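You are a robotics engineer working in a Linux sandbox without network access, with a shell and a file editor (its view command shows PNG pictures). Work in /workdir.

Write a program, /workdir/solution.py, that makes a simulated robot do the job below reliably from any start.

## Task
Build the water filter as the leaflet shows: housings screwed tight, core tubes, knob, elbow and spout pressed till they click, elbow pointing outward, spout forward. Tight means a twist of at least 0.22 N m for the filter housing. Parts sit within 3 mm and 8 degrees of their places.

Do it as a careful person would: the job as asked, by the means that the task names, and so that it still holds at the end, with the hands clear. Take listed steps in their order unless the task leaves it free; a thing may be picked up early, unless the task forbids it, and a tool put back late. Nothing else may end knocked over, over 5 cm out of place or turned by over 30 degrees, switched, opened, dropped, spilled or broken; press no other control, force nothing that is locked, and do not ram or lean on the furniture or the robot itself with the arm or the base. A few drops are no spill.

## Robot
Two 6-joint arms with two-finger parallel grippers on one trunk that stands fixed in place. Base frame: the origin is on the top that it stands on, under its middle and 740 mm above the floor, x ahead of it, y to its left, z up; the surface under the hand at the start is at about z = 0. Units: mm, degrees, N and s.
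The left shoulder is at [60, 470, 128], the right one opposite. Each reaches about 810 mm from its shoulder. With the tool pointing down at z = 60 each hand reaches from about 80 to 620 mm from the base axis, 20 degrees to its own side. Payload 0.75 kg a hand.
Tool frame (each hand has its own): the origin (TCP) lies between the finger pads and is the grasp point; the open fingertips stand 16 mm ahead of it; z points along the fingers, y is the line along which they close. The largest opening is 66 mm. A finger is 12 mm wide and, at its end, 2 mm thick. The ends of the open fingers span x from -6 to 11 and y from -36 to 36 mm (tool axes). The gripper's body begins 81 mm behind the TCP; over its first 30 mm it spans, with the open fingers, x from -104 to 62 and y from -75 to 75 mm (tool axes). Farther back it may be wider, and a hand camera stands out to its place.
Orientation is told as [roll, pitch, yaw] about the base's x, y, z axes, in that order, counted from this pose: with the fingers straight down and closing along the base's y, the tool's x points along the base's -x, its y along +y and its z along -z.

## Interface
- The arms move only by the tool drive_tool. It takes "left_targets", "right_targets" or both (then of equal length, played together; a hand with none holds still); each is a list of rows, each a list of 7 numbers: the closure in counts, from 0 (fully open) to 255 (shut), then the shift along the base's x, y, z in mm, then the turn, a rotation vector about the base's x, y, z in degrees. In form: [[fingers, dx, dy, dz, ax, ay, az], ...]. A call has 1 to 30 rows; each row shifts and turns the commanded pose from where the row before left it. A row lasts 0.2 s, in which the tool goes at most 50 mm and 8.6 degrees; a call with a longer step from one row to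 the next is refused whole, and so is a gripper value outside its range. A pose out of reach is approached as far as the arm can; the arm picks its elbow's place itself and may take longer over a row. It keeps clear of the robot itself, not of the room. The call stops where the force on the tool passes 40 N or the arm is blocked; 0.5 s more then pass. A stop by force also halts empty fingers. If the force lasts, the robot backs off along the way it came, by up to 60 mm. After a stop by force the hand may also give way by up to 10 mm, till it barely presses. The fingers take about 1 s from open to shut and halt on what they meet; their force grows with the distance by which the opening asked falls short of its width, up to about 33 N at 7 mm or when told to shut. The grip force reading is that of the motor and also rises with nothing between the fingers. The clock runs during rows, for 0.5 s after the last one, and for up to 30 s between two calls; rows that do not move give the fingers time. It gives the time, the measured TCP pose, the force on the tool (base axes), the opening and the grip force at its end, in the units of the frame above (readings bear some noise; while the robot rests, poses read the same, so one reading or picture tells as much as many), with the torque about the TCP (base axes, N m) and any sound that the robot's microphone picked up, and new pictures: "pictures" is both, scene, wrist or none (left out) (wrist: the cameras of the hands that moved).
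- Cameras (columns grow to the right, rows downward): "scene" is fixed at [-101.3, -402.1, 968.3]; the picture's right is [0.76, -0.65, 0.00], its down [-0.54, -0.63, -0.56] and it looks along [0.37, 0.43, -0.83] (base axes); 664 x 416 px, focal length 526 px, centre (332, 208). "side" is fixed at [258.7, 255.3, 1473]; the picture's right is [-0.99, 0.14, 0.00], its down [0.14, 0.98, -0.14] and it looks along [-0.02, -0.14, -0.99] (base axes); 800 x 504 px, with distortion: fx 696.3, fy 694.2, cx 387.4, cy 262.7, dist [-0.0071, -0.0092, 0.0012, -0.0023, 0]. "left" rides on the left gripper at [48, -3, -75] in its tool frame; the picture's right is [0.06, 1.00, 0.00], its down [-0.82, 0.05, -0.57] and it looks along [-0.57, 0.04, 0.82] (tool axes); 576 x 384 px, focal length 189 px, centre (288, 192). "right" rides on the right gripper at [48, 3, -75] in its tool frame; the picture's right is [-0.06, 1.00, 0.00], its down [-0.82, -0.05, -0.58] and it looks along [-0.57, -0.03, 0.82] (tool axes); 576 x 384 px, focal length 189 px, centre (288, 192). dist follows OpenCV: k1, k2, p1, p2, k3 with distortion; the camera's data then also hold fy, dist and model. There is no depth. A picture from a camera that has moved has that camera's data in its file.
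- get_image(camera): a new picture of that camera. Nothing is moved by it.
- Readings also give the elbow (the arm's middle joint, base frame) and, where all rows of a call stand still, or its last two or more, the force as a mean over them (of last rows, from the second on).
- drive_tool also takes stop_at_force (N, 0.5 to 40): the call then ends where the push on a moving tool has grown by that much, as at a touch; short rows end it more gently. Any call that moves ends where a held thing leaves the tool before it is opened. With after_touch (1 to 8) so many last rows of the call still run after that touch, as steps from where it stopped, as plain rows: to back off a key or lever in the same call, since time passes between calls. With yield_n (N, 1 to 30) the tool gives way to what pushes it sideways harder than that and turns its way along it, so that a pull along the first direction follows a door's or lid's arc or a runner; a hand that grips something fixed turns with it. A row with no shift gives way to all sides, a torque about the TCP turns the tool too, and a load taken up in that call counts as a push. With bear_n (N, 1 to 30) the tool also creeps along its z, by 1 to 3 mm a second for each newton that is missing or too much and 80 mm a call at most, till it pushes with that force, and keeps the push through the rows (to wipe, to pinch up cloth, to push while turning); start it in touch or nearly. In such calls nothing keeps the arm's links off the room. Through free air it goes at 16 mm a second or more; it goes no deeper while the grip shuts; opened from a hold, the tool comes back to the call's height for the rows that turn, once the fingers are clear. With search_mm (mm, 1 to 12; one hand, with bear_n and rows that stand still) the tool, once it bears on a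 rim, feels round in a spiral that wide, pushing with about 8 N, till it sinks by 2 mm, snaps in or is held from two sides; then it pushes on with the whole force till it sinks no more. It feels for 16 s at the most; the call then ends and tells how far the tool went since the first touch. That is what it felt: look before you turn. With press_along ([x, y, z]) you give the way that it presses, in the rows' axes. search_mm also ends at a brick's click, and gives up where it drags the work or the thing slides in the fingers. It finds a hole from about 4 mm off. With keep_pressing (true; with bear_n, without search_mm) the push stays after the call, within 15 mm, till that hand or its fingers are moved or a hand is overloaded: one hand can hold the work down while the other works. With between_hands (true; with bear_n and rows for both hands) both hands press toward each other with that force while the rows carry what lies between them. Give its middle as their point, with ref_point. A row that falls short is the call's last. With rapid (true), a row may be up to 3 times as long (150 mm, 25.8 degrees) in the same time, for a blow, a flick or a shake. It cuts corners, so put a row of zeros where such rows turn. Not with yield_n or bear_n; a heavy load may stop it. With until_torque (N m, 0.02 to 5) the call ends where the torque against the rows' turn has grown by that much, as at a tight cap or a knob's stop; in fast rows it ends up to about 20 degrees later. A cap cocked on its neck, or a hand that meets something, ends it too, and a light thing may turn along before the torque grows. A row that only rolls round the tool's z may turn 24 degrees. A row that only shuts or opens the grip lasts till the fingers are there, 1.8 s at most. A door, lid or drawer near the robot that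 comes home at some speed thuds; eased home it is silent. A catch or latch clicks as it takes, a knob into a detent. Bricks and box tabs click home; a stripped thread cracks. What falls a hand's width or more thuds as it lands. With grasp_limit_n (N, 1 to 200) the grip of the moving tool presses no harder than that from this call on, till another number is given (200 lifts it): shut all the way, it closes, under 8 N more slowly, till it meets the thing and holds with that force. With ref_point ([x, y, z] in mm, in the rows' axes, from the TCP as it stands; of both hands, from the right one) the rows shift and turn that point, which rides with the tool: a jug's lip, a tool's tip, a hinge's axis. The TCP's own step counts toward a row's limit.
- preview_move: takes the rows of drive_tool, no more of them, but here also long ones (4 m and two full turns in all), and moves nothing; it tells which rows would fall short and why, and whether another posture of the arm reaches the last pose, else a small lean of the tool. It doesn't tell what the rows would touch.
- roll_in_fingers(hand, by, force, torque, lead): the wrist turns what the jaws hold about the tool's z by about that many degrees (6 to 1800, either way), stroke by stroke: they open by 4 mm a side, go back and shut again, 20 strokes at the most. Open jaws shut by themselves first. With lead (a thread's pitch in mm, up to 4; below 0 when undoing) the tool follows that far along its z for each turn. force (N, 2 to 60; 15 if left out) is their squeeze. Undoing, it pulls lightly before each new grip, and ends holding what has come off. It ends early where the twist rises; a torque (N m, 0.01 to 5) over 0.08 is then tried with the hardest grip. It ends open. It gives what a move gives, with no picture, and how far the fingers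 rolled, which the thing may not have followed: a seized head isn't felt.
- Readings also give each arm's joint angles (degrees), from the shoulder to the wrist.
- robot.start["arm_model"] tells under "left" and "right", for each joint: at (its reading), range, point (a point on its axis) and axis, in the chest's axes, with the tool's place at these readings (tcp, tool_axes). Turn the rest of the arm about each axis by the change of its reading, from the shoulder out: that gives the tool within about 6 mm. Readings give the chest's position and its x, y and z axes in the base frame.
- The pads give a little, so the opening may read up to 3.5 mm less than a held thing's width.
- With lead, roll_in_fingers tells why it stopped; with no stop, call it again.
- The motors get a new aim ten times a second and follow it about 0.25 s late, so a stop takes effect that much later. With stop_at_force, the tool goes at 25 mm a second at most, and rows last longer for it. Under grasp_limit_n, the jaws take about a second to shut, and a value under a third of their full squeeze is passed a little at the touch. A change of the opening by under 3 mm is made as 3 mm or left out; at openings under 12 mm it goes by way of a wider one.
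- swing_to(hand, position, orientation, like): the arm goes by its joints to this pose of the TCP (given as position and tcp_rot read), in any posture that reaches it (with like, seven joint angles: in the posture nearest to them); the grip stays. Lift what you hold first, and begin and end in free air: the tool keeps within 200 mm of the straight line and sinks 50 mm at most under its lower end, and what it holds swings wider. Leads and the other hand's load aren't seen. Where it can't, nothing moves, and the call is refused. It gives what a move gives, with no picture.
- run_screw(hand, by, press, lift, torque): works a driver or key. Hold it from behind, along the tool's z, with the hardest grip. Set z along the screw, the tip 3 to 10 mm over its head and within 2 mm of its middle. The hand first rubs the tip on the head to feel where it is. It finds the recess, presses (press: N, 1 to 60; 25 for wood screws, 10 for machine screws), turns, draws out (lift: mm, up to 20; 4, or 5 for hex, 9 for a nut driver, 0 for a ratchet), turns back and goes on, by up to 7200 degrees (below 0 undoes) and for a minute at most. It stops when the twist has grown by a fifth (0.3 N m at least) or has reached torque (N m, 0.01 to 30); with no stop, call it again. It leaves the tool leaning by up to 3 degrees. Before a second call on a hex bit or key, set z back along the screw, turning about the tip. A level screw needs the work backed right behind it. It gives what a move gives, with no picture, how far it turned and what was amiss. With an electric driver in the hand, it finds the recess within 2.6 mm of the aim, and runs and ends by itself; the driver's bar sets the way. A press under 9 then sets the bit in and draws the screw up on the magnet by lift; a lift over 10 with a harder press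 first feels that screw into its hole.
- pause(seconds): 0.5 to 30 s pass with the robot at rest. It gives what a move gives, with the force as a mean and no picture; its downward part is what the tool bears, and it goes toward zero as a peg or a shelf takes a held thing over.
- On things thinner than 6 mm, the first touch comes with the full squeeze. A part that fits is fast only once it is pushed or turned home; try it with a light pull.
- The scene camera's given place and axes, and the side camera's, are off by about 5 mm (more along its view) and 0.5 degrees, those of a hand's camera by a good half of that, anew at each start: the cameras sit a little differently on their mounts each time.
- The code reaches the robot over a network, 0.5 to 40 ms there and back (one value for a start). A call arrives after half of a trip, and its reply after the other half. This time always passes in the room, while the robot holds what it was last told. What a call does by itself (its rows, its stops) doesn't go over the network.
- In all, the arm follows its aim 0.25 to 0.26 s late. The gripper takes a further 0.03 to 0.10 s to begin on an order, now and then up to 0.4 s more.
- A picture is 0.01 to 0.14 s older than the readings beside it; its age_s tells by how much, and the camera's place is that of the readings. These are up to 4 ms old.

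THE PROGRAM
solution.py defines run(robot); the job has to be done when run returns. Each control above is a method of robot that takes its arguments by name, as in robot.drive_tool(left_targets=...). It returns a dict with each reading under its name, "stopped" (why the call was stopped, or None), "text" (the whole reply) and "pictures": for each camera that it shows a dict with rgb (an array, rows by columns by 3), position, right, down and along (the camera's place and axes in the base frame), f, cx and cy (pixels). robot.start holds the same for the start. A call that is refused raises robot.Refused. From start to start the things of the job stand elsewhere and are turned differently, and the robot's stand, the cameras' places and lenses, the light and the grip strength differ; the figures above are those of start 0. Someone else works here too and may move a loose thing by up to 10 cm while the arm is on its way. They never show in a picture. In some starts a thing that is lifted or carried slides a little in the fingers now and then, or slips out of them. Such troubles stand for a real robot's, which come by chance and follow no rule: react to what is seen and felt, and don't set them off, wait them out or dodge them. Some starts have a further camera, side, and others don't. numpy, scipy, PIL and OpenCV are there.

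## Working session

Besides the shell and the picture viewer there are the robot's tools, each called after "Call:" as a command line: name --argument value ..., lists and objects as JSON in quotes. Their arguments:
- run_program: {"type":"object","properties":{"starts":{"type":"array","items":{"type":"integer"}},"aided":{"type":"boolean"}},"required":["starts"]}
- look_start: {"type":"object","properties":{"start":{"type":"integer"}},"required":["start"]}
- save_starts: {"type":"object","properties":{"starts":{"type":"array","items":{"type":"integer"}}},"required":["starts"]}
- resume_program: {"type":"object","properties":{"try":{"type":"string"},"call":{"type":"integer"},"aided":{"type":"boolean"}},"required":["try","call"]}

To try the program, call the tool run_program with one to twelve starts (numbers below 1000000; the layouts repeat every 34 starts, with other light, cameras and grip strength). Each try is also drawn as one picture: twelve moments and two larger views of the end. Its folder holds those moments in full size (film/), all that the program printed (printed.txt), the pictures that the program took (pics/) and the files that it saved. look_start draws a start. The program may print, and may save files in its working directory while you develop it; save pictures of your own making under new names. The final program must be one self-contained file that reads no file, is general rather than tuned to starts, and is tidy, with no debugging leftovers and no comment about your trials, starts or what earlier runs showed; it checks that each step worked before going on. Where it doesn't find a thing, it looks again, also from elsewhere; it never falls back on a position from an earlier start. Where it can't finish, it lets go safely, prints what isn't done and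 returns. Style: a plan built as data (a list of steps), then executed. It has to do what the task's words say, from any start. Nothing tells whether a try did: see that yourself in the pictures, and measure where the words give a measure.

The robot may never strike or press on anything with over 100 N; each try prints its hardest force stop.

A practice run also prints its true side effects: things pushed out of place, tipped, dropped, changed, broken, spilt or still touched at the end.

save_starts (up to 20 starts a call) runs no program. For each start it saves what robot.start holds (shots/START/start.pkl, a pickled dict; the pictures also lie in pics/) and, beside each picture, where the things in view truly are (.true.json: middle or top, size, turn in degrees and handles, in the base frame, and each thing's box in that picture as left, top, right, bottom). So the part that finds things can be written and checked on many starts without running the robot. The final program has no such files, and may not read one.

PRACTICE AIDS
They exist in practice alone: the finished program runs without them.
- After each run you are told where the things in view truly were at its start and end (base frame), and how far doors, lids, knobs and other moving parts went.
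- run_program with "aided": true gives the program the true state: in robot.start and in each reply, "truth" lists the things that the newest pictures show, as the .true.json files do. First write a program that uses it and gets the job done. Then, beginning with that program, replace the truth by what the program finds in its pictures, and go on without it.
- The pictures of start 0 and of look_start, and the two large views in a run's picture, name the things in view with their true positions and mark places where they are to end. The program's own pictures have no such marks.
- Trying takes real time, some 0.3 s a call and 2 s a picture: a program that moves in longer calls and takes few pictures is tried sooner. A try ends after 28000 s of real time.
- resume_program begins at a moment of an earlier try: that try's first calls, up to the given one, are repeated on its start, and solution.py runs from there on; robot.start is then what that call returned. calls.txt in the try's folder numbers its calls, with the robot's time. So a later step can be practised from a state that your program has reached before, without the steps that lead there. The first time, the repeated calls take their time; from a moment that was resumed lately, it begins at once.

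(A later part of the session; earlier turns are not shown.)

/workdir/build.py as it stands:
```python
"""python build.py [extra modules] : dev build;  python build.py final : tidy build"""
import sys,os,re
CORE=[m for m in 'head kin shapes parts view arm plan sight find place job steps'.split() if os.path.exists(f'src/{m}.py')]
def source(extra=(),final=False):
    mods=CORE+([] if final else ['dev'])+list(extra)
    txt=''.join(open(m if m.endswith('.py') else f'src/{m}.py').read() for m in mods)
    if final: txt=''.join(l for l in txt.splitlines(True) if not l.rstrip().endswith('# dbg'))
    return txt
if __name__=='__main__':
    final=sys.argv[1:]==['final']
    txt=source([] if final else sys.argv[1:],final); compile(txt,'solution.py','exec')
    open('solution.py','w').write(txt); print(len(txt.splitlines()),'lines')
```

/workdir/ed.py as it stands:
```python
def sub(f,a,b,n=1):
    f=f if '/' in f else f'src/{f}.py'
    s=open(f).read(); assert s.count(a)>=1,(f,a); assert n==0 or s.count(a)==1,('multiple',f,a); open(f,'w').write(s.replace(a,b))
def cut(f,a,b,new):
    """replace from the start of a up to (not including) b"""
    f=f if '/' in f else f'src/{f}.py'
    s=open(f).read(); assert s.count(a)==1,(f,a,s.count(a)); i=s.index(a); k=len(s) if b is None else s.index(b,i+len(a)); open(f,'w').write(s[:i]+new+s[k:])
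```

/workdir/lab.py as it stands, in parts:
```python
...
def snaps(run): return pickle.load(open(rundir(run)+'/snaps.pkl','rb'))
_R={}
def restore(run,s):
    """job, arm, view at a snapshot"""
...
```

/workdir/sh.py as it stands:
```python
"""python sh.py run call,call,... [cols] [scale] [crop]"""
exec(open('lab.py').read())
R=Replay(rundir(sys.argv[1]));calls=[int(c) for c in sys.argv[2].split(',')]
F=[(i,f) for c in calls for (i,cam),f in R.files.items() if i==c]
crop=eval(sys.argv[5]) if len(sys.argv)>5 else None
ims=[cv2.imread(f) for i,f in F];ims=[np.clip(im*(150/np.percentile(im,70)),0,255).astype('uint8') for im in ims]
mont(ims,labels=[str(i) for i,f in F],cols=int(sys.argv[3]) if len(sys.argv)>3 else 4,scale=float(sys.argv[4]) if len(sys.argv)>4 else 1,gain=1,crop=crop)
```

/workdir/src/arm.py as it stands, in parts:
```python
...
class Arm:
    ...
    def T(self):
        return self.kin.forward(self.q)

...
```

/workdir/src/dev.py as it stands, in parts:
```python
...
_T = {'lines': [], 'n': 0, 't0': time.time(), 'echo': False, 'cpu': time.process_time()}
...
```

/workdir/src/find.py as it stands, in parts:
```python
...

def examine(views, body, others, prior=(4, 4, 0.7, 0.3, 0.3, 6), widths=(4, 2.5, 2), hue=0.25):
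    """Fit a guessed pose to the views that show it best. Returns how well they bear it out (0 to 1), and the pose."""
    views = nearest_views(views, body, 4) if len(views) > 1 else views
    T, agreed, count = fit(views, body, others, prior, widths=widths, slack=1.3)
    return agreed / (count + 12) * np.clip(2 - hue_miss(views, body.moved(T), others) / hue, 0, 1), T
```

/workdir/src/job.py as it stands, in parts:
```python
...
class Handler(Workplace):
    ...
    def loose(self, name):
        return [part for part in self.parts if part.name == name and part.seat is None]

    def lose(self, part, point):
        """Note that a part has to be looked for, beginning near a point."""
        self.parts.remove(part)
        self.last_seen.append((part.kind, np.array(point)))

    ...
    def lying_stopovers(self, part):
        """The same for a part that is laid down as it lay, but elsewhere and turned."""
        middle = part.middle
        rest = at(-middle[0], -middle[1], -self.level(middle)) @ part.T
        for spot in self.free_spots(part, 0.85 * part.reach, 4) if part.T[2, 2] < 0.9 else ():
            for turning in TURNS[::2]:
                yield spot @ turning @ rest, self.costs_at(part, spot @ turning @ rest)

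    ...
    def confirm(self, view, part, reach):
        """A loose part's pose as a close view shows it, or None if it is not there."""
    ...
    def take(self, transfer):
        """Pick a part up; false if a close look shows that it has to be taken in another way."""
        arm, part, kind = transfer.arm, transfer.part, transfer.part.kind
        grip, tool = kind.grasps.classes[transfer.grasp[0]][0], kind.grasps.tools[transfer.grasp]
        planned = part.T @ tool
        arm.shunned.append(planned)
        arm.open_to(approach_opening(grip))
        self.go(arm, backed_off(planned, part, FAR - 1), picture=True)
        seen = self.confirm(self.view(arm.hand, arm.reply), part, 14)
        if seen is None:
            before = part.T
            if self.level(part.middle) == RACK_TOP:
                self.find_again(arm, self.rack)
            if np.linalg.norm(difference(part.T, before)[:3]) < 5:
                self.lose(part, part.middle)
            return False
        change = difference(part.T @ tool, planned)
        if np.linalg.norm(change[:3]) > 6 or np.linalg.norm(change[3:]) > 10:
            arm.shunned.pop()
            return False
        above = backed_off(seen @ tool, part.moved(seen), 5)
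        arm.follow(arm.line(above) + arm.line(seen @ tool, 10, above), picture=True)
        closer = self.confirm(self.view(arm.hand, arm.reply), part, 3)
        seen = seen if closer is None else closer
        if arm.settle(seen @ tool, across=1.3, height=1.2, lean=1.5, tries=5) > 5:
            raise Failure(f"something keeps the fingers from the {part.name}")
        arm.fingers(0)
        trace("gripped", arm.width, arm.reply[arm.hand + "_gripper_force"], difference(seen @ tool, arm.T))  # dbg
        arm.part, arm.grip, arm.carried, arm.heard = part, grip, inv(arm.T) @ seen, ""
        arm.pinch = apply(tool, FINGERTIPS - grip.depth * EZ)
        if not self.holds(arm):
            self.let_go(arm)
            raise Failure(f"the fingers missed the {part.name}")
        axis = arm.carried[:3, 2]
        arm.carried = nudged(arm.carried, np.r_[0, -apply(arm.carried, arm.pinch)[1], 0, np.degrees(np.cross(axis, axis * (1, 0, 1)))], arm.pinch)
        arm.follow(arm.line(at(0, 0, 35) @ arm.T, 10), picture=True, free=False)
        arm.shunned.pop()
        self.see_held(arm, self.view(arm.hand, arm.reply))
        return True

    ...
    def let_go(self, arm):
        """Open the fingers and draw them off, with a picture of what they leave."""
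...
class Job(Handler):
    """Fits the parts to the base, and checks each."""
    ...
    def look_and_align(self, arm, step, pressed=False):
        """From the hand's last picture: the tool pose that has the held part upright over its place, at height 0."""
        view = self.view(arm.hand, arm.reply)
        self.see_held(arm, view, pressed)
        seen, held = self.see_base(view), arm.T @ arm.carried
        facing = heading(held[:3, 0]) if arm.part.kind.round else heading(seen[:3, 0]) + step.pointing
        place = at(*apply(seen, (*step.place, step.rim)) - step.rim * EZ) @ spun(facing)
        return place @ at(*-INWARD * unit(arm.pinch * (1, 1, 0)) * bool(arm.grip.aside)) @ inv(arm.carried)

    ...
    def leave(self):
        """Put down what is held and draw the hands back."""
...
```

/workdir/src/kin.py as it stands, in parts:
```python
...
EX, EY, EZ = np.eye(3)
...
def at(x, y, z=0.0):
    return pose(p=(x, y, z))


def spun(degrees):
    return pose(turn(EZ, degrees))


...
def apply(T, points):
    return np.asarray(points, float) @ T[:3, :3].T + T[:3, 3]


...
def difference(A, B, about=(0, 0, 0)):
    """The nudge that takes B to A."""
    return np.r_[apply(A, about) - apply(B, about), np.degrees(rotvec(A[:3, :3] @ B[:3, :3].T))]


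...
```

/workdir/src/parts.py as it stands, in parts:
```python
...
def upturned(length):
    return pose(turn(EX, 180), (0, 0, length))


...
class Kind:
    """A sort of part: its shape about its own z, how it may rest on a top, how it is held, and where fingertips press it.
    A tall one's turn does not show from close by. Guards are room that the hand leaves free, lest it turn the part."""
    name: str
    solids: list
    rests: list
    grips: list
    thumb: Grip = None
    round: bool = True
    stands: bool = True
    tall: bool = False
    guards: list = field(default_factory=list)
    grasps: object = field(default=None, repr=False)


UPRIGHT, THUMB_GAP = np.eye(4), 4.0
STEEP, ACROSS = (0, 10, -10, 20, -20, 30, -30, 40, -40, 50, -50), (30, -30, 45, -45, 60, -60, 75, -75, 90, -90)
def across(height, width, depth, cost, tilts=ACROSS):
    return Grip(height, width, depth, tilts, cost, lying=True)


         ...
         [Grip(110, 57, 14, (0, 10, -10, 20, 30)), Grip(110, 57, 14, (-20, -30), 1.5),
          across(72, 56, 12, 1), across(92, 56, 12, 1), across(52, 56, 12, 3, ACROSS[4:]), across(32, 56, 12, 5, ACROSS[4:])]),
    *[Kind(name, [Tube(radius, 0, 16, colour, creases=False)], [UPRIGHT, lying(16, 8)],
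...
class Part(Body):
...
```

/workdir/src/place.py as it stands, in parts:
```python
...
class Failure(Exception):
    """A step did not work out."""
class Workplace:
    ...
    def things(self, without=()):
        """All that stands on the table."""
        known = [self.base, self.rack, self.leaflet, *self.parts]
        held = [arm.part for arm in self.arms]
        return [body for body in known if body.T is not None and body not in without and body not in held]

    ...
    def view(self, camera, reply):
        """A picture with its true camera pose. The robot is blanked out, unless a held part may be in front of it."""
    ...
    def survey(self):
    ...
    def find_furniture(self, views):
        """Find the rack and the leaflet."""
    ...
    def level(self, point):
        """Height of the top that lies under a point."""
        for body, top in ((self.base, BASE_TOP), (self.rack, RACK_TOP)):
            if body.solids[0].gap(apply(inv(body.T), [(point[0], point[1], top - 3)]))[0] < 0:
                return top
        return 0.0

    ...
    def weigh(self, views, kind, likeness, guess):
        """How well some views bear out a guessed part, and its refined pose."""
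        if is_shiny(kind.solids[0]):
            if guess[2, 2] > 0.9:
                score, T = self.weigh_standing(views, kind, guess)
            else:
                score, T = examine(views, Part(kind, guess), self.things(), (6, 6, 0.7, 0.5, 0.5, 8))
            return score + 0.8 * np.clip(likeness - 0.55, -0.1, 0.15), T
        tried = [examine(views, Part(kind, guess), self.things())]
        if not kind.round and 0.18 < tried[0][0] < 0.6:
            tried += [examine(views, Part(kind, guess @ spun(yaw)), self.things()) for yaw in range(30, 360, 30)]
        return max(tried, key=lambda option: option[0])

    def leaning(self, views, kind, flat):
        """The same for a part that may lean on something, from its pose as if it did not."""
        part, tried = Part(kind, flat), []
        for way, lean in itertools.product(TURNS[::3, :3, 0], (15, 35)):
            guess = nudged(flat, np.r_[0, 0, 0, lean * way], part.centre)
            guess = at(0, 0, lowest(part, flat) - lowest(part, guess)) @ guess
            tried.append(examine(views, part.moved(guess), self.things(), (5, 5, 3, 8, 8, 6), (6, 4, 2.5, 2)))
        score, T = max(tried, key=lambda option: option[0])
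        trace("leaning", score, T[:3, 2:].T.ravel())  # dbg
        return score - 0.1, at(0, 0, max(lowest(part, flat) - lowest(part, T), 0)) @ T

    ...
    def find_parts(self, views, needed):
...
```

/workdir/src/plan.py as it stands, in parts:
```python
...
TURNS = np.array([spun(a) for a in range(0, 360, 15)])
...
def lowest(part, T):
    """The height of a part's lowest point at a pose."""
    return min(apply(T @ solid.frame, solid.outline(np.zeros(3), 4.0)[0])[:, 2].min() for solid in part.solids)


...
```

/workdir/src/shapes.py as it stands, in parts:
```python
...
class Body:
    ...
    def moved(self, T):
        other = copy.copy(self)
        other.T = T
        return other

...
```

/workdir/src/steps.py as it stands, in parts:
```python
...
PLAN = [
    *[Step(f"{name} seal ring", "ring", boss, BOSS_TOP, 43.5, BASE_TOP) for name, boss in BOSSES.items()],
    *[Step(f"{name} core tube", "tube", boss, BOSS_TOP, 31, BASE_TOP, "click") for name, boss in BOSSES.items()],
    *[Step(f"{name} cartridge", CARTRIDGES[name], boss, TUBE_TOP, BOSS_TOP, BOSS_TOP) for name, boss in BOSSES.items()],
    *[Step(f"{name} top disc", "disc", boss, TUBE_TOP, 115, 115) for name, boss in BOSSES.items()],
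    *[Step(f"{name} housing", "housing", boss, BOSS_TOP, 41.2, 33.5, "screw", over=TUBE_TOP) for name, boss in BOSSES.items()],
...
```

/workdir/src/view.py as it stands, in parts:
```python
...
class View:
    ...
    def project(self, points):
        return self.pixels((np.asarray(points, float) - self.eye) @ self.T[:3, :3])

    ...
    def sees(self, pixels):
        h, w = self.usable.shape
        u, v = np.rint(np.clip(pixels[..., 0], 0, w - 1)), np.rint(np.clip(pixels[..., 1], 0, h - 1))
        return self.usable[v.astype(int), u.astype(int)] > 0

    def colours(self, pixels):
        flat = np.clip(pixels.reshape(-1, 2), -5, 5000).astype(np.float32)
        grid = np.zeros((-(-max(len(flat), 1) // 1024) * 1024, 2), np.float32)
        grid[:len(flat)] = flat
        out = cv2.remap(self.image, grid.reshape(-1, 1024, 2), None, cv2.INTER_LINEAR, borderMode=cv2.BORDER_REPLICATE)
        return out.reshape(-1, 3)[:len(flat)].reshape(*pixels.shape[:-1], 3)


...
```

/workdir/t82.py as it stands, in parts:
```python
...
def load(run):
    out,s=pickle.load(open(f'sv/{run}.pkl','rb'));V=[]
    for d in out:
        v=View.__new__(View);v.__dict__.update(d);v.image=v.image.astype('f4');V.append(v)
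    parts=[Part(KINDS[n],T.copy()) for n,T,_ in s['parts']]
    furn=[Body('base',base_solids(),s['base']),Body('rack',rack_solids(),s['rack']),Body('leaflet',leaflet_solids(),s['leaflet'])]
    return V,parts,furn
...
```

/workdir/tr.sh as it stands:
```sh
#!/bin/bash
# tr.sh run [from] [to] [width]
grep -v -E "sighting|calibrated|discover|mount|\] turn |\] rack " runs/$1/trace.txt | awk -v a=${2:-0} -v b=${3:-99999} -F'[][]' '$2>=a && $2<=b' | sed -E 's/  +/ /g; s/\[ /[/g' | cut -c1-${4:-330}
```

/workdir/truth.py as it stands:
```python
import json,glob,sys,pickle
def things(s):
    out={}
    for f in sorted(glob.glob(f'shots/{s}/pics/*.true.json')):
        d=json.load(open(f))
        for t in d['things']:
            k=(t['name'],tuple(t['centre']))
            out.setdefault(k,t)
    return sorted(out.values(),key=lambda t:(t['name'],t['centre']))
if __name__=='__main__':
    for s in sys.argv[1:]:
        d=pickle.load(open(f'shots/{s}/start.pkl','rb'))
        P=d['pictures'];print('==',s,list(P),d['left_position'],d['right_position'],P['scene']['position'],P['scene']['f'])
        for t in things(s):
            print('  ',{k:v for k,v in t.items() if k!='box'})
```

View /workdir/v/a.png

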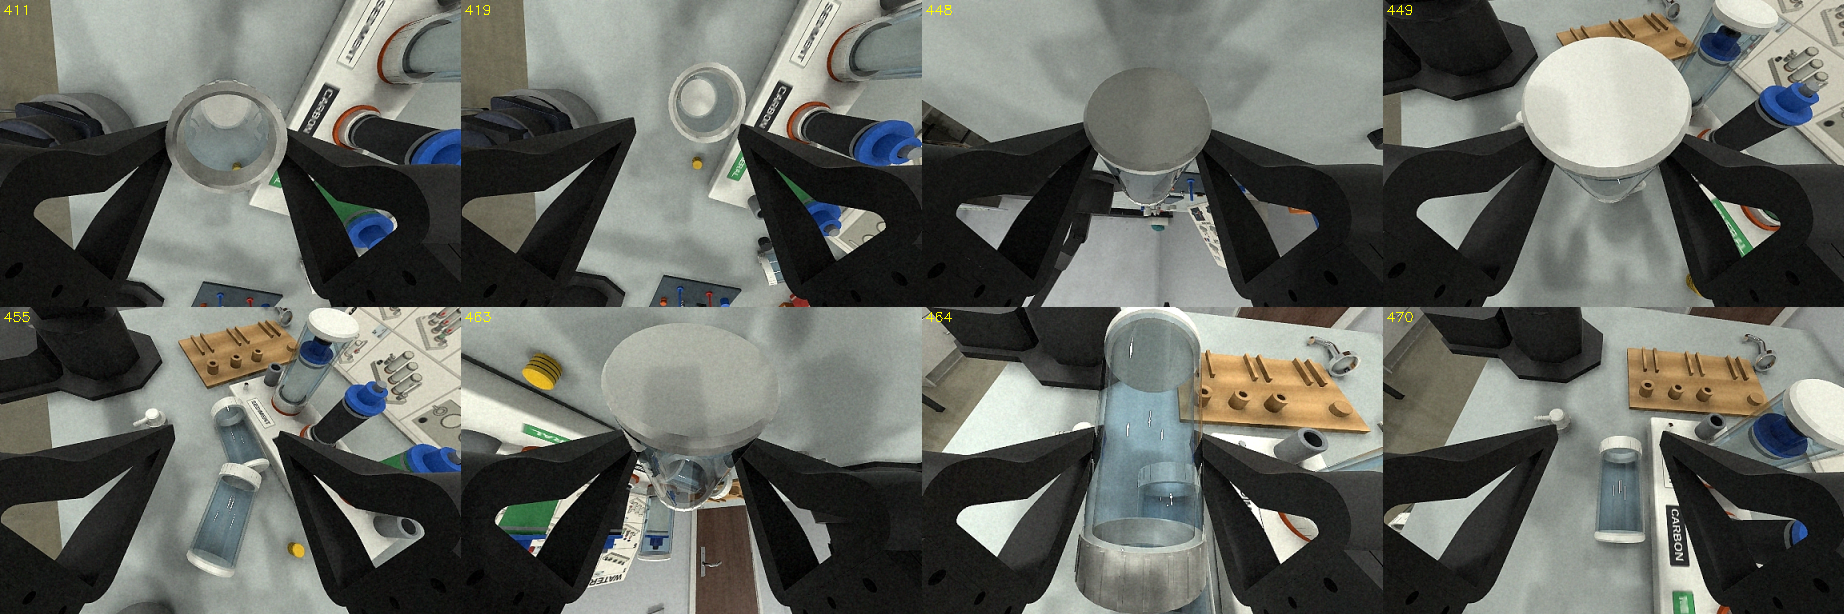

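```bash
cd /workdir && cp -r src old/src_026 && cat > e1.py <<'E'
from ed import *
sub('parts','''    A tall one's turn does not show from close by. Guards are room that the hand leaves free, lest it turn the part."""''',
'''    A tall one's turn does not show from close by. Guards are room that the hand leaves free, lest it turn the part.
    A part with a lid at some height looks much the same end for end."""''')
sub('parts','''    tall: bool = False
''','''    tall: bool = False
    lid: float = 0.0
''')
sub('parts','''across(32, 56, 12, 5, ACROSS[4:])]),''','''across(32, 56, 12, 5, ACROSS[4:]),
          across(42, 56, 12, 8, (120, -120, 135, -135))], lid=114.5),''')
sub('place','''            tried += [examine(views, Part(kind, guess @ spun(yaw)), self.things()) for yaw in range(30, 360, 30)]
''','''            tried += [examine(views, Part(kind, guess @ spun(yaw)), self.things()) for yaw in range(30, 360, 30)]
        if kind.lid and tried[0][0] > 0.18:
            shifts = (0, -7, 7) if abs(guess[2, 2]) < 0.9 else (0,)
            guesses = [tried[0][1] @ end @ at(0, 0, shift) for end in (UPRIGHT, upturned(kind.lid)) for shift in shifts]
            tried += [examine(views, Part(kind, other), self.things()) for other in guesses[1:]]
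''')
sub('find','''def examine(''','''def stands_open(view, part):
    """Whether a view from above shows glass within the rim of a standing housing, where its lid should be."""
    tints = []
    for radii in ((5, 10, 15), (26,)):
        points = np.vstack([radius * TURNS[:, :3, 0] + part.kind.lid * EZ for radius in radii])
        pixels = view.project(apply(part.T, points))
        red, green, blue = view.colours(pixels[view.sees(pixels)]).T
        if len(red) < len(points) / 2:
            return False
        tints.append(np.median(3 * (blue - red) / (red + green + blue + 0.1)))
    return tints[0] > tints[1] + 0.055


def examine(''')
sub('job','''        seen = self.confirm(self.view(arm.hand, arm.reply), part, 14)
''','''        view = self.view(arm.hand, arm.reply)
        seen = self.confirm(view, part, 14)
''')
sub('job','''        change = difference(part.T @ tool, planned)
''','''        if kind.lid and seen[2, 2] > 0.9 and stands_open(view, part.moved(seen)):
            part.T = part.T @ upturned(kind.lid)
        change = difference(part.T @ tool, planned)
''')
sub('job','''        """The same for a part that is laid down as it lay, but elsewhere and turned."""
        middle = part.middle
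        rest = at(-middle[0], -middle[1], -self.level(middle)) @ part.T
''','''        """The same for a part that is laid down as it lay, but elsewhere and turned; or on its side, if it stood on its head."""
        middle = part.middle
        rest = at(-middle[0], -middle[1], -self.level(middle)) @ part.T if part.T[2, 2] > -0.9 else part.kind.rests[0]
''')
E
python e1.py && cat > t83.py <<'E'
exec(open('lab.py').read())
out=[]
for d in sorted(glob.glob('runs/02[56]*')+glob.glob('runs/021*')):
    run=d[5:]
    for s in snaps(run):
        if s['tag']=='confirm' and s['parts'][s['part']][0]=='housing' and s['reach']==14 and s['parts'][s['part']][1][2,2]>.9:
            j,arm,v=restore(run,s);part=j.parts[s['part']];T=j.confirm(v,part,s['reach'])
            if T is None: continue
            tints=[];n=[]
            for radii in ((5, 10, 15), (26,)):
                points = np.vstack([radius * TURNS[:, :3, 0] + part.kind.lid * EZ for radius in radii])
                pixels = v.project(apply(T, points))
                red, green, blue = v.colours(pixels[v.sees(pixels)]).T
                tints.append(np.median(3 * (blue - red) / (red + green + blue + 0.1)));n.append(len(red)/len(points))
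            out.append((round(float(tints[0]-tints[1]),3),run,s['n'],round(min(n),2),bool(stands_open(v,part.moved(T)))))
    _R.clear()
out.sort();print(len(out),min(o[3] for o in out));print(*out[:3],*out[-12:],sep='\n')
E
python t83.py
```

```text
133 1.0
(-0.012, '025_start26', 483, 1.0, False)
(-0.005, '021_start2', 410, 1.0, False)
(-0.005, '021_start6', 507, 1.0, False)
(0.003, '025_start25', 481, 1.0, False)
(0.003, '026_start35', 378, 1.0, False)
(0.003, '026_start42', 292, 1.0, False)
(0.004, '025_start17', 384, 1.0, False)
(0.005, '021_start9', 373, 1.0, False)
(0.006, '025_start16', 414, 1.0, False)
(0.008, '026_start57', 540, 1.0, False)
(0.139, '026_start31', 394, 1.0, True)
(0.14, '026_start31', 368, 1.0, True)
(0.15, '026_start57', 490, 1.0, True)
(0.158, '026_start57', 489, 1.0, True)
(0.159, '026_start31', 340, 1.0, True)
```

```bash
cd /workdir && ./tr.sh 026_start67 735 800 210 | grep -v "\] base\|settle" | head -60; grep -n "discover spout\|leaning" runs/026_start67/trace.txt | cut -c1-220 | head; cat t30.py
```

```text
[736] confirm elbow 0.73 [0.48 0.36 -1.06 0.03 -0.06 -0.6 ] [0.73 0.73 0.55] 
[737] confirm elbow 0.65 [-0.11 0.04 -0.32 0.06 -0.13 -0.57] [0.65 0.65] 
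[739] gripped 33.30 28.90 [0.43 0.63 0.79 0.4 -0.85 -0.18]
[740] held elbow 33.60 0.31 [0.08 -0. 0.29 0.05 -0.01 0.01] 0.23 [6.35 0.35 7. 0.01 18.51 -0.2 ]
[741] held elbow 33.60 0.40 [0.11 0.01 -0.33 0.04 -0.22 0.06] 0.18 [6.87 -0.08 3.09 -0.15 13.84 -0.8 ]
[743] sink [0.34 -0.49 8.95 -0.01 -0.2 -0.13] [-1.2, 1.7, 5.6]
[744] sink [0.86 -0.62 8.48 -0.04 -0.29 -0.12] [1.3, -0.6, 5.5]
[745] sink [0.7 -0.48 7.25 0.06 -0.13 0.34] [-4.0, 3.7, 1.2]
[746] sink [0.7 -0.38 7.05 0.06 -0.13 0.34] [-1.6, 0.5, 3.6]
[747] sink [0.99 -0.56 5.35 0.19 -0.14 -0.07] [-0.6, 1.0, 4.0]
[748] sink [-0.48 0.25 2.14 0.17 -0.04 0.27] [7.0, -7.9, 1.1]
[749] sink [-0.17 -0.03 1.18 0.02 -0.2 0.28] [-4.8, 4.2, 1.8]
[750] sink [-0.26 0.19 1.07 0.05 -0.2 -0.02] [-6.5, 6.1, -0.3]
[751] sink [0.44 -0.52 1.09 -0.19 -0.35 -0.01] [-4.9, 4.5, 3.0]
[752] sink [0.56 -0.66 0.72 -0.22 -0.44 0. ] [-0.9, 0.1, 4.6]
[752] enter elbow [0.56 -0.66 52.22 -0.22 -0.44 0. ]
[753] pressed 6 [-0.92 0.31 49.05 0.16 -0.11 -0.07] [1.4, -4.5, 8.1] 
[754] pressed 6 [-0.8 0.18 48.88 0.13 -0.21 -0.06] [2.7, -6.4, 14.1] 
[755] TOLD heard: snap
[755] pressed 10 [-0.32 -0.53 48.11 -0.11 -0.35 -0.05] [7.0, -12.6, 17.3] heard: snap
[757] opened [0.38 1.44 0.07]
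[758] FITTED elbow 0.56 [0.04 -0.42 -0.12 -0.02 -0.24 0.96] [0.56 0.56]
[758] STEP spout
[759] resync left [0.01 0.21 1.52] [0.12 -0.45 0.41 -0.15 0.01 0.05] [0.05 -0.25 0.09 0.1 0.01 0.29]
[759] choose spout left 22.29 65 -90 7 [427.63 177.17 40.78] [0.34 0.93 -0.17 121.69 -144.28 32.78]
[760] confirm spout 0.51 [2.28 -0.38 -1.12 -1.4 0.53 1.09] [0.51 0.48] leans
[761] confirm spout 0.48 [-0.02 0.75 -2.1 1.23 1.23 -0.72] [0.48 0.43 0.32] leans
[765] gripped 0.00 22.40 [-1.88 0.47 -0.93 0.55 0.05 -0.48]
[767] opened [0. 0.1 0. ]
[768] TROUBLE spout the fingers missed the spout
[771] resync left [-0.01 -0.22 0.8 ] [0.04 0.47 0.28 -0.17 0.24 0.02] [0.03 0.13 -0.33 0.07 0.03 0.23]
[771] choose spout left 26.57 45 -90 7 [430.29 177.32 40.26] [0.33 0.92 -0.2 122.22 -144.02 32.26]
[772] confirm spout 0.47 [-0.68 -4.84 -0.66 -0.89 0.37 7.32] [0.47 0.43 0.34] leans
[772] choose spout left 26.49 45 -90 7 [432.15 166.05 40.9 ] [0.21 0.95 -0.21 129.06 -145.03 32.9 ]
[773] confirm spout 0.51 [-1.28 -0.12 1.08 1.2 -0.49 -0.3 ] [0.51 0.49] leans
[774] confirm spout 0.41 [0.02 0.18 0.1 0.86 0.62 -0.24] [0.41 0.41 0.29] leans
[777] gripped 0.00 22.70 [1.2 -0.94 1.01 0.26 0.17 -0.41]
[779] opened [0.68 -0.42 -0.28]
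[780] TROUBLE spout the fingers missed the spout
[783] resync left [0.3 -0.33 2.42] [0.03 0.23 -0.05 -0.16 0.19 0.05] [-0.04 -0.22 0.1 0.03 0.17 0.37]
[783] choose spout left 30.43 45 -90 7 [430.7 166.12 40.41] [0.21 0.96 -0.21 128.96 -145.19 32.41]
[784] confirm spout 0.50 [0.58 -0.23 0.73 -0.38 0.22 0.05] [0.5 0.48] leans
[785] confirm spout 0.44 [-0.31 0.16 0.33 0.89 0.06 -0.24] [0.44 0.44 0.33] leans
[788] gripped 0.00 22.40 [-0.1 -0.83 -0.66 0.46 0.13 -0.48]
[790] opened [-0.1 0. 0. ]
[791] TROUBLE spout the fingers missed the spout
[794] resync left [0.2 -0.21 1.62] [0.07 0.32 -0.08 -0.16 0.2 -0.13] [-0.01 -0.07 -0.18 0.02 0.19 0.1 ]
[794] choose spout left 34.45 45 -90 7 [430.96 166.1 40.69] [0.21 0.95 -0.21 128.91 -145.18 32.69]
[795] confirm spout 0.52 [0.19 0.51 1.08 -0.34 0.22 -0.08] [0.52 0.52] leans
[796] confirm spout 0.39 [-0.21 -0.6 -0.08 0.55 0.44 0.15] [0.39 0.39 0.3 ] leans
[798] gripped 0.00 23.20 [0.66 0.28 1.21 0.6 -0.28 -0.39]
[800] opened [0.69 -0.53 0.14]
44:[28] discover spout [(0.35, 474, 188, 18), (0.24, 640, -239, 11)] [0.35 0.24 0.2  0.17 0.15 0.14 0.12 0.11]
45:[31] leaning 0.59 [  0.98   0.16  -0.09 423.17 176.33  26.06]
46:[31] discover spout [] [0.49 0.38 0.19 0.19 0.18 0.15 0.13 0.08]
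47:[32] leaning 0.51 [  0.98   0.17  -0.12 422.09 175.92  27.78]
48:[32] leaning 0.37 [ -0.01  -1.    -0.01 384.88  44.89  18.7 ]
49:[32] discover spout [] [0.41 0.38 0.27 0.23 0.18 0.15 0.14 0.13]
50:[33] leaning 0.49 [  0.96   0.17  -0.2  422.74 176.2   32.03]
51:[33] leaning 0.27 [ -0.97   0.11  -0.24 462.67 172.42  27.27]
52:[33] discover spout [] [0.39 0.33 0.19 0.19 0.17 0.15 0.12 0.09]
53:[34] leaning 0.66 [  0.97   0.17  -0.17 427.63 177.17  30.08]
"""routes offline through a whole planned job"""
exec(open('lab.py').read())
def setq(arm,T):
    R=arm.kin.forward(arm.kin.inverse(T)-arm.offset);arm.reply=dict(arm.reply);arm.reply[arm.hand+'_position']=R[:3,3];arm.reply[arm.hand+'_tcp_rot']=Rotation.from_matrix(R[:3,:3]@TOOL_DOWN).as_euler('xyz',degrees=True)
for s in map(int,sys.argv[1:]):
    j=jobfor(s);j.permitted=lambda a,t:shoulder_room(a,t)>-12;out=[];t0=time.time();rows=[]
    for a in j.arms: setq(a,j.parking(a))
    def go(arm,T):
        for o in j.arms:
            if o is not arm and o in j.busy(): rows.append(len(route(o,j.parking(o),j.obstacles(o))));setq(o,j.parking(o))
        n=len(_T['lines']);p=route(arm,T,j.obstacles(arm));rows.append(len(p));setq(arm,T)
        if _T['lines'][n:]: out.append('<'+_T['lines'][-1][10:]+f' r{len(p)}>')
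    for st in PLAN:
        try:
            out.append(st.kind[:3]+':')
            for n in range(4):
                if not j.loose(st.kind): raise Failure()
                tr=j.choose(st);g,t=tr.part.kind.grasps.classes[tr.grasp[0]];out.append(f"{tr.arm.hand[0]}{tr.cost:.0f}/{t}")
                arm,p=tr.arm,tr.part;tool=p.kind.grasps.tools[tr.grasp];arm.open_to(approach_opening(g));arm.reply[arm.hand+'_width']=g.width
                go(arm,backed_off(p.T@tool,p,24));setq(arm,at(0,0,35)@p.T@tool);arm.part,arm.grip,arm.carried=p,g,inv(tool);arm.closure=255
                if tr.stopover is None:
                    turning=j.fitting_turn(arm,st);go(arm,j.base.T@st.pose(st.top+12)@turning@tool);p.T=j.base.T@st.pose(st.free)@turning
                else:
                    turning=j.best_turn(arm,at(0,0,3)@tr.stopover,45);p.T=tr.stopover@turning;go(arm,at(0,0,20)@p.T@tool);out.append('>' if tr.stopover[2,2]>.9 else '~')
                arm.part=None;arm.open_to(release_opening(g));setq(arm,backed_off(p.T@tool,p,22))
                if tr.stopover is None: break
            tr.part.seat=st.pose(st.seat);tr.part.T=j.base.T@tr.part.seat;out.append(' ')
        except Failure:
            out.append('X ')
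            for p in j.loose(st.kind)[:1]: p.seat=st.pose(st.seat);p.T=j.base.T@p.seat
    print(s,round(time.time()-t0),'rows',sum(rows),max(rows),''.join(out),flush=True)
```

```bash
cd /workdir && sed -i 's/tints\[1\] + 0.055/tints[1] + 0.07/' src/find.py && python sh.py 026_start67 31,32,33,34,760,761,768,773 4 0.8; grep -i -A3 "spout" runs/026_start67/printed.txt | head -5; python - <<'E'
import json,glob
for f in sorted(glob.glob('/workdir/shots/33/pics/*true.json')):
    t=json.load(open(f));t=t['things'] if isinstance(t,dict) else t
    for x in t:
        if 'spout' in x['name'] or 'rack' in x['name']: print(f[-30:],x)
E
```

```text
TROUBLE 768 spout the fingers missed the spout
TROUBLE 780 spout the fingers missed the spout
TROUBLE 791 spout the fingers missed the spout
TROUBLE 801 spout the fingers missed the spout
TROUBLE 811 spout the fingers missed the spout
```

View /workdir/v/a.png

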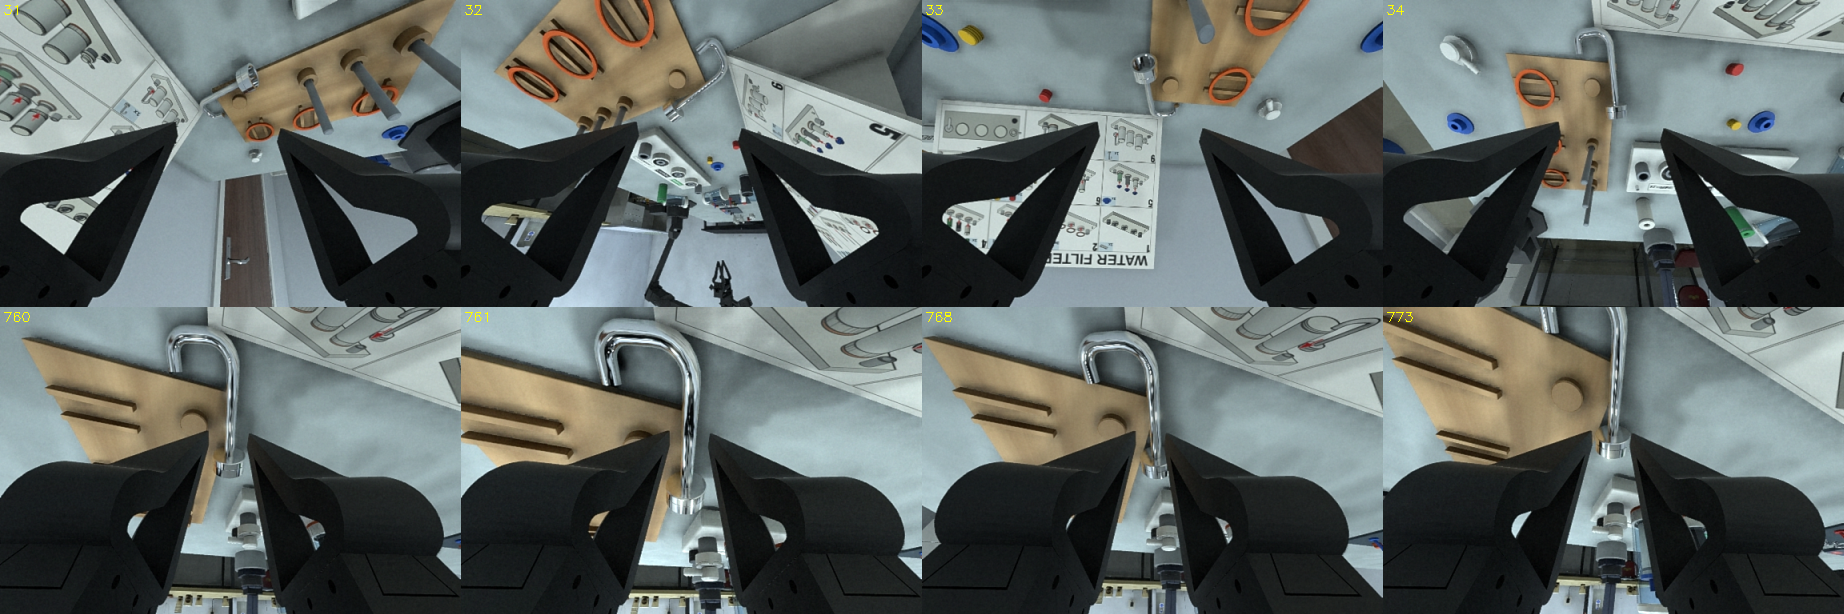

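```bash
cd /workdir && cat > e1.py <<'E'
from ed import *
sub('place','at(0, 0, max(lowest(part, flat) - lowest(part, T), 0)) @ T','at(0, 0, max(-lowest(part, T), 0)) @ T')
sub('job','''            self.let_go(arm)
            raise Failure(f"the fingers missed the {part.name}")''','''            self.let_go(arm)
            self.lose(part, part.middle)
            raise Failure(f"the fingers missed the {part.name}")''')
E
python e1.py; cat only.py; cat only2.py; cat build.py; grep -h "fingers missed" runs/0[12]*/printed.txt | awk '{$2="";print}' | sort | uniq -c
```

```text
def main(robot):
    job = Job(robot)
    views = job.survey()
    job.find_furniture(views)
    job.find_parts(views, [step.kind for step in PLAN])
    print(*[l[:150] for l in _T['lines'] if 'discover spout' in l], sep='\n')
    to_do = [s for s in PLAN if s.kind in ('knob', 'spout')]
    while to_do: job.skipping(to_do)
    job.leave()


def main(robot):
    job = Job(robot)
    views = job.survey()
    job.find_furniture(views)
    job.find_parts(views, [step.kind for step in PLAN])
    plain, err = job.see_turn, 22 * (1 if int(job.base.T[0, 3]) % 2 else -1)
    def wrong(part):
        T = plain(part)
        return None if T is None else T @ spun(err)
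    job.see_turn = wrong
    to_do = [s for s in PLAN if s.kind in ('spout',)]
    while to_do: job.skipping(to_do)
    measure_turn(job, "spout"); job.leave()
    print("err", err, *[l[:60] for l in _T["lines"] if "squared" in l or "snap" in l and "pressed" in l], sep="; ")
"""python build.py [extra modules] : dev build;  python build.py final : tidy build"""
import sys,os,re
CORE=[m for m in 'head kin shapes parts view arm plan sight find place job steps'.split() if os.path.exists(f'src/{m}.py')]
def source(extra=(),final=False):
    mods=CORE+([] if final else ['dev'])+list(extra)
    txt=''.join(open(m if m.endswith('.py') else f'src/{m}.py').read() for m in mods)
    if final: txt=''.join(l for l in txt.splitlines(True) if not l.rstrip().endswith('# dbg'))
    return txt
if __name__=='__main__':
    final=sys.argv[1:]==['final']
    txt=source([] if final else sys.argv[1:],final); compile(txt,'solution.py','exec')
    open('solution.py','w').write(txt); print(len(txt.splitlines()),'lines')
      1 NOT  spout the fingers missed the spout
      1 TROUBLE  mineral seal ring the fingers missed the ring
      9 TROUBLE  spout the fingers missed the spout
```

```bash
cd /workdir && cat > only3.py <<'E'


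def main(robot):
    job = Job(robot)
    views = job.survey()
    job.find_furniture(views)
    job.find_parts(views, [step.kind for step in PLAN])
    for p in job.loose("housing"):
        if abs(p.T[2, 2]) < 0.5: p.T = p.T @ upturned(121.5)
    to_do = [s for s in PLAN if s.what in ('sediment housing', 'carbon housing', 'spout')]
    while to_do: job.skipping(to_do)
    job.leave()
    print(*[l[:90] for l in _T["lines"] if "choose" in l or "snap" in l and "pressed" in l], sep="\n")
E
python build.py only3.py
```

```text
2553 lines
```

Call:
run_program --starts '[67,31,57]'

```text
start 67: the program ran to its end; ended at 904 s after 404 calls; force stops 0; side effects: none; picture: runs/027_start67/film.png
truly, at the start (base frame, mm): filter base middle [306.0, -22.0, 29.0], turned -89.0 degrees; seal ring middle [262.0, 309.0, 19.0], turned -90.0 degrees; white cartridge middle [178.0, 87.0, 35.0], turned 23.0 degrees; top disc middle [187.0, 448.0, 8.0], turned 99.0 degrees; seal ring middle [357.0, 309.0, 19.0], turned -90.0 degrees; black cartridge middle [488.0, -212.0, 35.0], turned -161.0 degrees; top disc middle [376.0, 469.0, 8.0], turned -108.0 degrees; seal ring middle [452.0, 309.0, 19.0], turned -90.0 degrees; green cartridge middle [159.0, -173.0, 35.0], turned -54.0 degrees; top disc middle [425.0, -88.0, 8.0], turned -126.0 degrees; inlet strainer middle [420.0, -34.0, 9.0], turned -74.0 degrees; check valve middle [504.0, 12.0, 9.0], turned -157.0 degrees; core tube middle [248.0, 222.0, 62.0], turned -90.0 degrees; filter housing middle [338.0, -320.0, 28.0], turned 25.0 degrees; core tube middle [303.0, 222.0, 62.0], turned -90.0 degrees; filter housing middle [130.0, -324.0, 28.0], turned 134.0 degrees
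truly, at the end (base frame, mm): filter base middle [306.0, -23.0, 29.0], turned -90.0 degrees; seal ring middle [262.0, 309.0, 19.0], turned -90.0 degrees; white cartridge middle [183.0, 88.0, 35.0], turned 23.0 degrees; top disc middle [187.0, 448.0, 8.0], turned 99.0 degrees; seal ring middle [357.0, 309.0, 19.0], turned -90.0 degrees; black cartridge middle [488.0, -212.0, 35.0], turned -161.0 degrees; top disc middle [376.0, 469.0, 8.0], turned -108.0 degrees; seal ring middle [452.0, 309.0, 19.0], turned -90.0 degrees; green cartridge middle [159.0, -173.0, 35.0], turned -54.0 degrees; top disc middle [425.0, -88.0, 8.0], turned -126.0 degrees; inlet strainer middle [420.0, -34.0, 9.0], turned -74.0 degrees; check valve middle [504.0, 12.0, 9.0], turned -157.0 degrees; core tube middle [248.0, 222.0, 62.0], turned -90.0 degrees; filter housing middle [448.0, 72.0, 58.0], turned -109.0 degrees; core tube middle [303.0, 222.0, 62.0], turned -90.0 degrees; filter housing middle [324.0, 62.0, 91.0], turned -134.0 degrees
TROUBLE 107 sediment housing the housing could not be taken
[33] choose sediment housing right 8.11 72 -60 12 [ 561.22 -378.7    28.58] [   0.    0.  
[35] choose sediment housing right 8.14 72 -60 12 [ 552.75 -376.47   28.58] [   0.    0.  
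[52] choose sediment housing left 0.68 110 20 23 [ 199.37 -118.06    0.  ] None
[54] choose sediment housing right 10.86 72 -90 12 [ 395.21 -292.67   27.32] [   0.82   -0
[70] choose sediment housing right 7.58 92 45 0 [ 283.2  -268.22   27.32] [  0.   0.   1. 
[84] choose sediment housing left 0.16 110 10 17 [449.26  72.22   0.  ] None
[88] choose sediment housing right 17.64 32 -90 12 [  86.22 -274.02   27.41] [   0.95   -0
[106] choose sediment housing right 7.52 92 45 0 [ 158.29 -283.64   27.41] [  0.   0.   1.
[110] choose sediment housing right 7.51 92 45 0 [ 159.91 -290.8    27.41] [  0.   0.   1.
[126] choose sediment housing left 0.16 110 10 13 [136.07 180.68   0.  ] None
[128] choose sediment housing left 22.31 42 120 4 [135.01 180.57 114.5 ] [ -0.5   -0.87   
[142] choose sediment housing left 7.50 92 -60 16 [162.25 304.67  28.5 ] [  0.   0.   1. 1
[156] choose sediment housing left 0.17 110 10 16 [133.03 302.46   0.  ] None
[237] choose carbon housing right 22.58 42 120 0 [ 199.05 -119.    114.5 ] [  -0.5     0.8
[252] choose carbon housing right 8.13 72 -60 12 [ 341.03 -311.95   27.75] [   0.    0.   
[254] choose carbon housing right 8.42 72 -60 12 [ 341.2  -306.36   27.75] [   0.    0.   
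[267] choose carbon housing right 0.65 110 20 13 [ 222.64 -317.35    0.  ] None
[340] choose spout left 23.97 45 -90 6 [428.88 176.96  30.08] [ -0.76  -0.63  -0.17 173.78
[354] choose spout left 14.60 55 60 18 [176.38 235.74  22.11] [  0.   0.   1. 135. 120.   
[369] choose spout right 3.42 11 30 20 [134.6  118.67   0.  ] None
[401] pressed 10 [ 0.38 -0.01 50.84 -0.2  -0.36  0.31] [1.0, 1.0, 24.0] heard: snap
calls 404 real 860 cpu 93

start 31: the program ran to its end; ended at 879 s after 411 calls; force stops 1, the hardest at 40 N; side effects: none; picture: runs/027_start31/film.png
truly, at the start (base frame, mm): filter base middle [308.0, 122.0, 29.0], turned -91.0 degrees; seal ring middle [261.0, 444.0, 19.0], turned -89.0 degrees; white cartridge middle [226.0, -184.0, 35.0], turned 70.0 degrees; top disc middle [189.0, 269.0, 8.0], turned -177.0 degrees; seal ring middle [356.0, 445.0, 19.0], turned -89.0 degrees; black cartridge middle [130.0, -199.0, 35.0], turned -26.0 degrees; top disc middle [460.0, 121.0, 8.0], turned 28.0 degrees; seal ring middle [451.0, 447.0, 19.0], turned -89.0 degrees; green cartridge middle [250.0, -104.0, 35.0], turned -156.0 degrees; top disc middle [467.0, 37.0, 8.0], turned -157.0 degrees; inlet strainer middle [208.0, 7.0, 9.0], turned -130.0 degrees; check valve middle [496.0, -238.0, 9.0], turned 69.0 degrees; core tube middle [248.0, 356.0, 62.0], turned -89.0 degrees; filter housing middle [113.0, 79.0, 28.0], turned 120.0 degrees; core tube middle [303.0, 357.0, 62.0], turned -89.0 degrees; filter housing middle [348.0, -257.0, 28.0], turned 111.0 degrees
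truly, at the end (base frame, mm): filter base middle [309.0, 121.0, 29.0], turned -91.0 degrees; seal ring middle [261.0, 444.0, 19.0], turned -89.0 degrees; white cartridge middle [226.0, -184.0, 35.0], turned 70.0 degrees; top disc middle [189.0, 269.0, 8.0], turned -177.0 degrees; seal ring middle [356.0, 445.0, 19.0], turned -89.0 degrees; black cartridge middle [130.0, -199.0, 35.0], turned -26.0 degrees; top disc middle [460.0, 121.0, 8.0], turned 28.0 degrees; seal ring middle [451.0, 447.0, 19.0], turned -89.0 degrees; green cartridge middle [250.0, -104.0, 35.0], turned -156.0 degrees; top disc middle [467.0, 37.0, 8.0], turned -157.0 degrees; inlet strainer middle [208.0, 7.0, 9.0], turned -130.0 degrees; check valve middle [496.0, -238.0, 9.0], turned 69.0 degrees; core tube middle [248.0, 356.0, 62.0], turned -89.0 degrees; filter housing middle [327.0, 121.0, 91.0], turned -95.0 degrees; core tube middle [303.0, 357.0, 62.0], turned -89.0 degrees; filter housing middle [344.0, -106.0, 58.0], turned -36.0 degrees
TROUBLE 109 sediment housing the housing could not be taken
TROUBLE 373 spout the spout does not point the right way
[32] choose sediment housing left 7.79 72 45 0 [ 84.78 138.14  26.53] [  0.   0.   1. 135.
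[45] choose sediment housing left 0.00 110 0 8 [143.28  60.42   0.  ] None
[46] choose sediment housing right 8.09 72 -60 12 [ 529.83 -109.96   28.47] [   0.    0.  
[62] choose sediment housing left 0.66 110 20 23 [ 163.77 -118.63    0.  ] None
[64] choose sediment housing right 9.45 72 -60 12 [ 328.11 -196.66   27.18] [   0.    0.  
[76] choose sediment housing left 1.70 110 30 10 [ 344.4  -105.18    0.  ] None
[78] choose sediment housing right 22.07 42 120 0 [ 165.9  -120.53  114.5 ] [   1.      0.
[94] choose sediment housing right 8.03 92 45 0 [ 332.33 -231.42   28.5 ] [  0.   0.   1. 
[112] choose sediment housing left 0.00 110 0 16 [159.92 168.15   0.  ] None
[189] choose carbon housing left 22.43 42 135 1 [142.59  59.38 114.5 ] [  0.87   0.5    0.
[204] choose carbon housing left 7.39 92 -60 13 [ 86.83 133.88  28.5 ] [  0.   0.   1. 165
[219] choose carbon housing left 0.00 110 0 15 [163.61 347.64   0.  ] None
[306] choose spout left 14.34 70 60 19 [518.65 460.52  27.04] [  0.   0.   1. 480. 180.   
[322] choose spout left 2.49 11 30 4 [480.42 178.97   0.  ] None
[378] choose spout right 6.51 33 30 22 [325.41 -22.72  49.5 ] None
[408] pressed 10 [ 0.73  0.05 51.73  0.24 -0.75 -0.55] [1.9, -6.0, 22.7] heard: snap
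calls 411 real 818 cpu 66

start 57: the program ran to its end; ended at 672 s after 302 calls; force stops 0; side effects: none; picture: runs/027_start57/film.png
truly, at the start (base frame, mm): filter base middle [142.0, 13.0, 29.0], turned 90.0 degrees; seal ring middle [154.0, 333.0, 19.0], turned -92.0 degrees; white cartridge middle [207.0, -244.0, 35.0], turned -32.0 degrees; top disc middle [265.0, 53.0, 8.0], turned 136.0 degrees; seal ring middle [249.0, 330.0, 19.0], turned -92.0 degrees; black cartridge middle [487.0, -110.0, 35.0], turned 8.0 degrees; top disc middle [341.0, 46.0, 8.0], turned -79.0 degrees; seal ring middle [344.0, 326.0, 19.0], turned -92.0 degrees; green cartridge middle [406.0, -151.0, 35.0], turned -156.0 degrees; top disc middle [457.0, -30.0, 8.0], turned -43.0 degrees; inlet strainer middle [238.0, -338.0, 9.0], turned -172.0 degrees; check valve middle [158.0, -342.0, 9.0], turned -90.0 degrees; core tube middle [136.0, 246.0, 62.0], turned -92.0 degrees; filter housing middle [491.0, -283.0, 28.0], turned 174.0 degrees; core tube middle [191.0, 245.0, 62.0], turned -92.0 degrees; filter housing middle [348.0, -341.0, 28.0], turned 132.0 degrees
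truly, at the end (base frame, mm): filter base middle [141.0, 12.0, 29.0], turned 90.0 degrees; seal ring middle [154.0, 333.0, 19.0], turned -92.0 degrees; white cartridge middle [207.0, -244.0, 35.0], turned -32.0 degrees; top disc middle [265.0, 53.0, 8.0], turned 136.0 degrees; seal ring middle [249.0, 330.0, 19.0], turned -92.0 degrees; black cartridge middle [487.0, -110.0, 35.0], turned 8.0 degrees; top disc middle [341.0, 46.0, 8.0], turned -79.0 degrees; seal ring middle [344.0, 326.0, 19.0], turned -92.0 degrees; green cartridge middle [411.0, -157.0, 35.0], turned -162.0 degrees; top disc middle [457.0, -30.0, 8.0], turned -43.0 degrees; inlet strainer middle [238.0, -338.0, 9.0], turned -172.0 degrees; check valve middle [158.0, -342.0, 9.0], turned -90.0 degrees; core tube middle [136.0, 246.0, 62.0], turned -92.0 degrees; filter housing middle [454.0, -256.0, 58.0], turned -42.0 degrees; core tube middle [191.0, 245.0, 62.0], turned -92.0 degrees; filter housing middle [123.0, 12.0, 91.0], turned -21.0 degrees
[32] choose sediment housing right 7.38 72 -60 12 [ 303.81 -295.05   29.38] [   0.    0.  
[34] choose sediment housing right 7.38 72 -60 12 [ 307.34 -298.74   29.38] [   0.    0.  
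[46] choose sediment housing right 0.00 110 0 15 [ 137.07 -267.22    0.  ] None
[47] choose sediment housing right 9.03 72 -60 12 [245.33 -88.68  26.56] [   0.    0.    1
[50] choose sediment housing right 7.59 72 -60 10 [ 417.04 -115.96   34.11] [   0.    0.  
[62] choose sediment housing right 0.00 110 0 13 [ 326.84 -329.31    0.  ] None
[134] choose carbon housing right 10.24 72 60 0 [ 428.13 -277.61   29.42] [   0.    0.    
[148] choose carbon housing right 0.17 110 10 17 [ 446.85 -252.06    0.  ] None
[149] choose carbon housing right 21.63 42 120 0 [ 137.62 -268.37  114.5 ] [   0.      1. 
[161] choose carbon housing left 7.27 72 -60 12 [ 309.5  -127.96   28.5 ] [  0.   0.   1. 
[175] choose carbon housing left 0.00 110 0 8 [254.87 120.79   0.  ] None
[252] choose spout left 13.93 40 60 18 [358.73 428.05  17.91] [  0.   0.   1. 285. -45.   
[269] choose spout left 2.26 11 30 23 [285.47 -45.37   0.  ] None
[299] pressed 10 [-0.2   0.   51.14 -0.3   0.38  0.24] [3.1, 0.8, 22.0] heard: snap
calls 302 real 634 cpu 57
```

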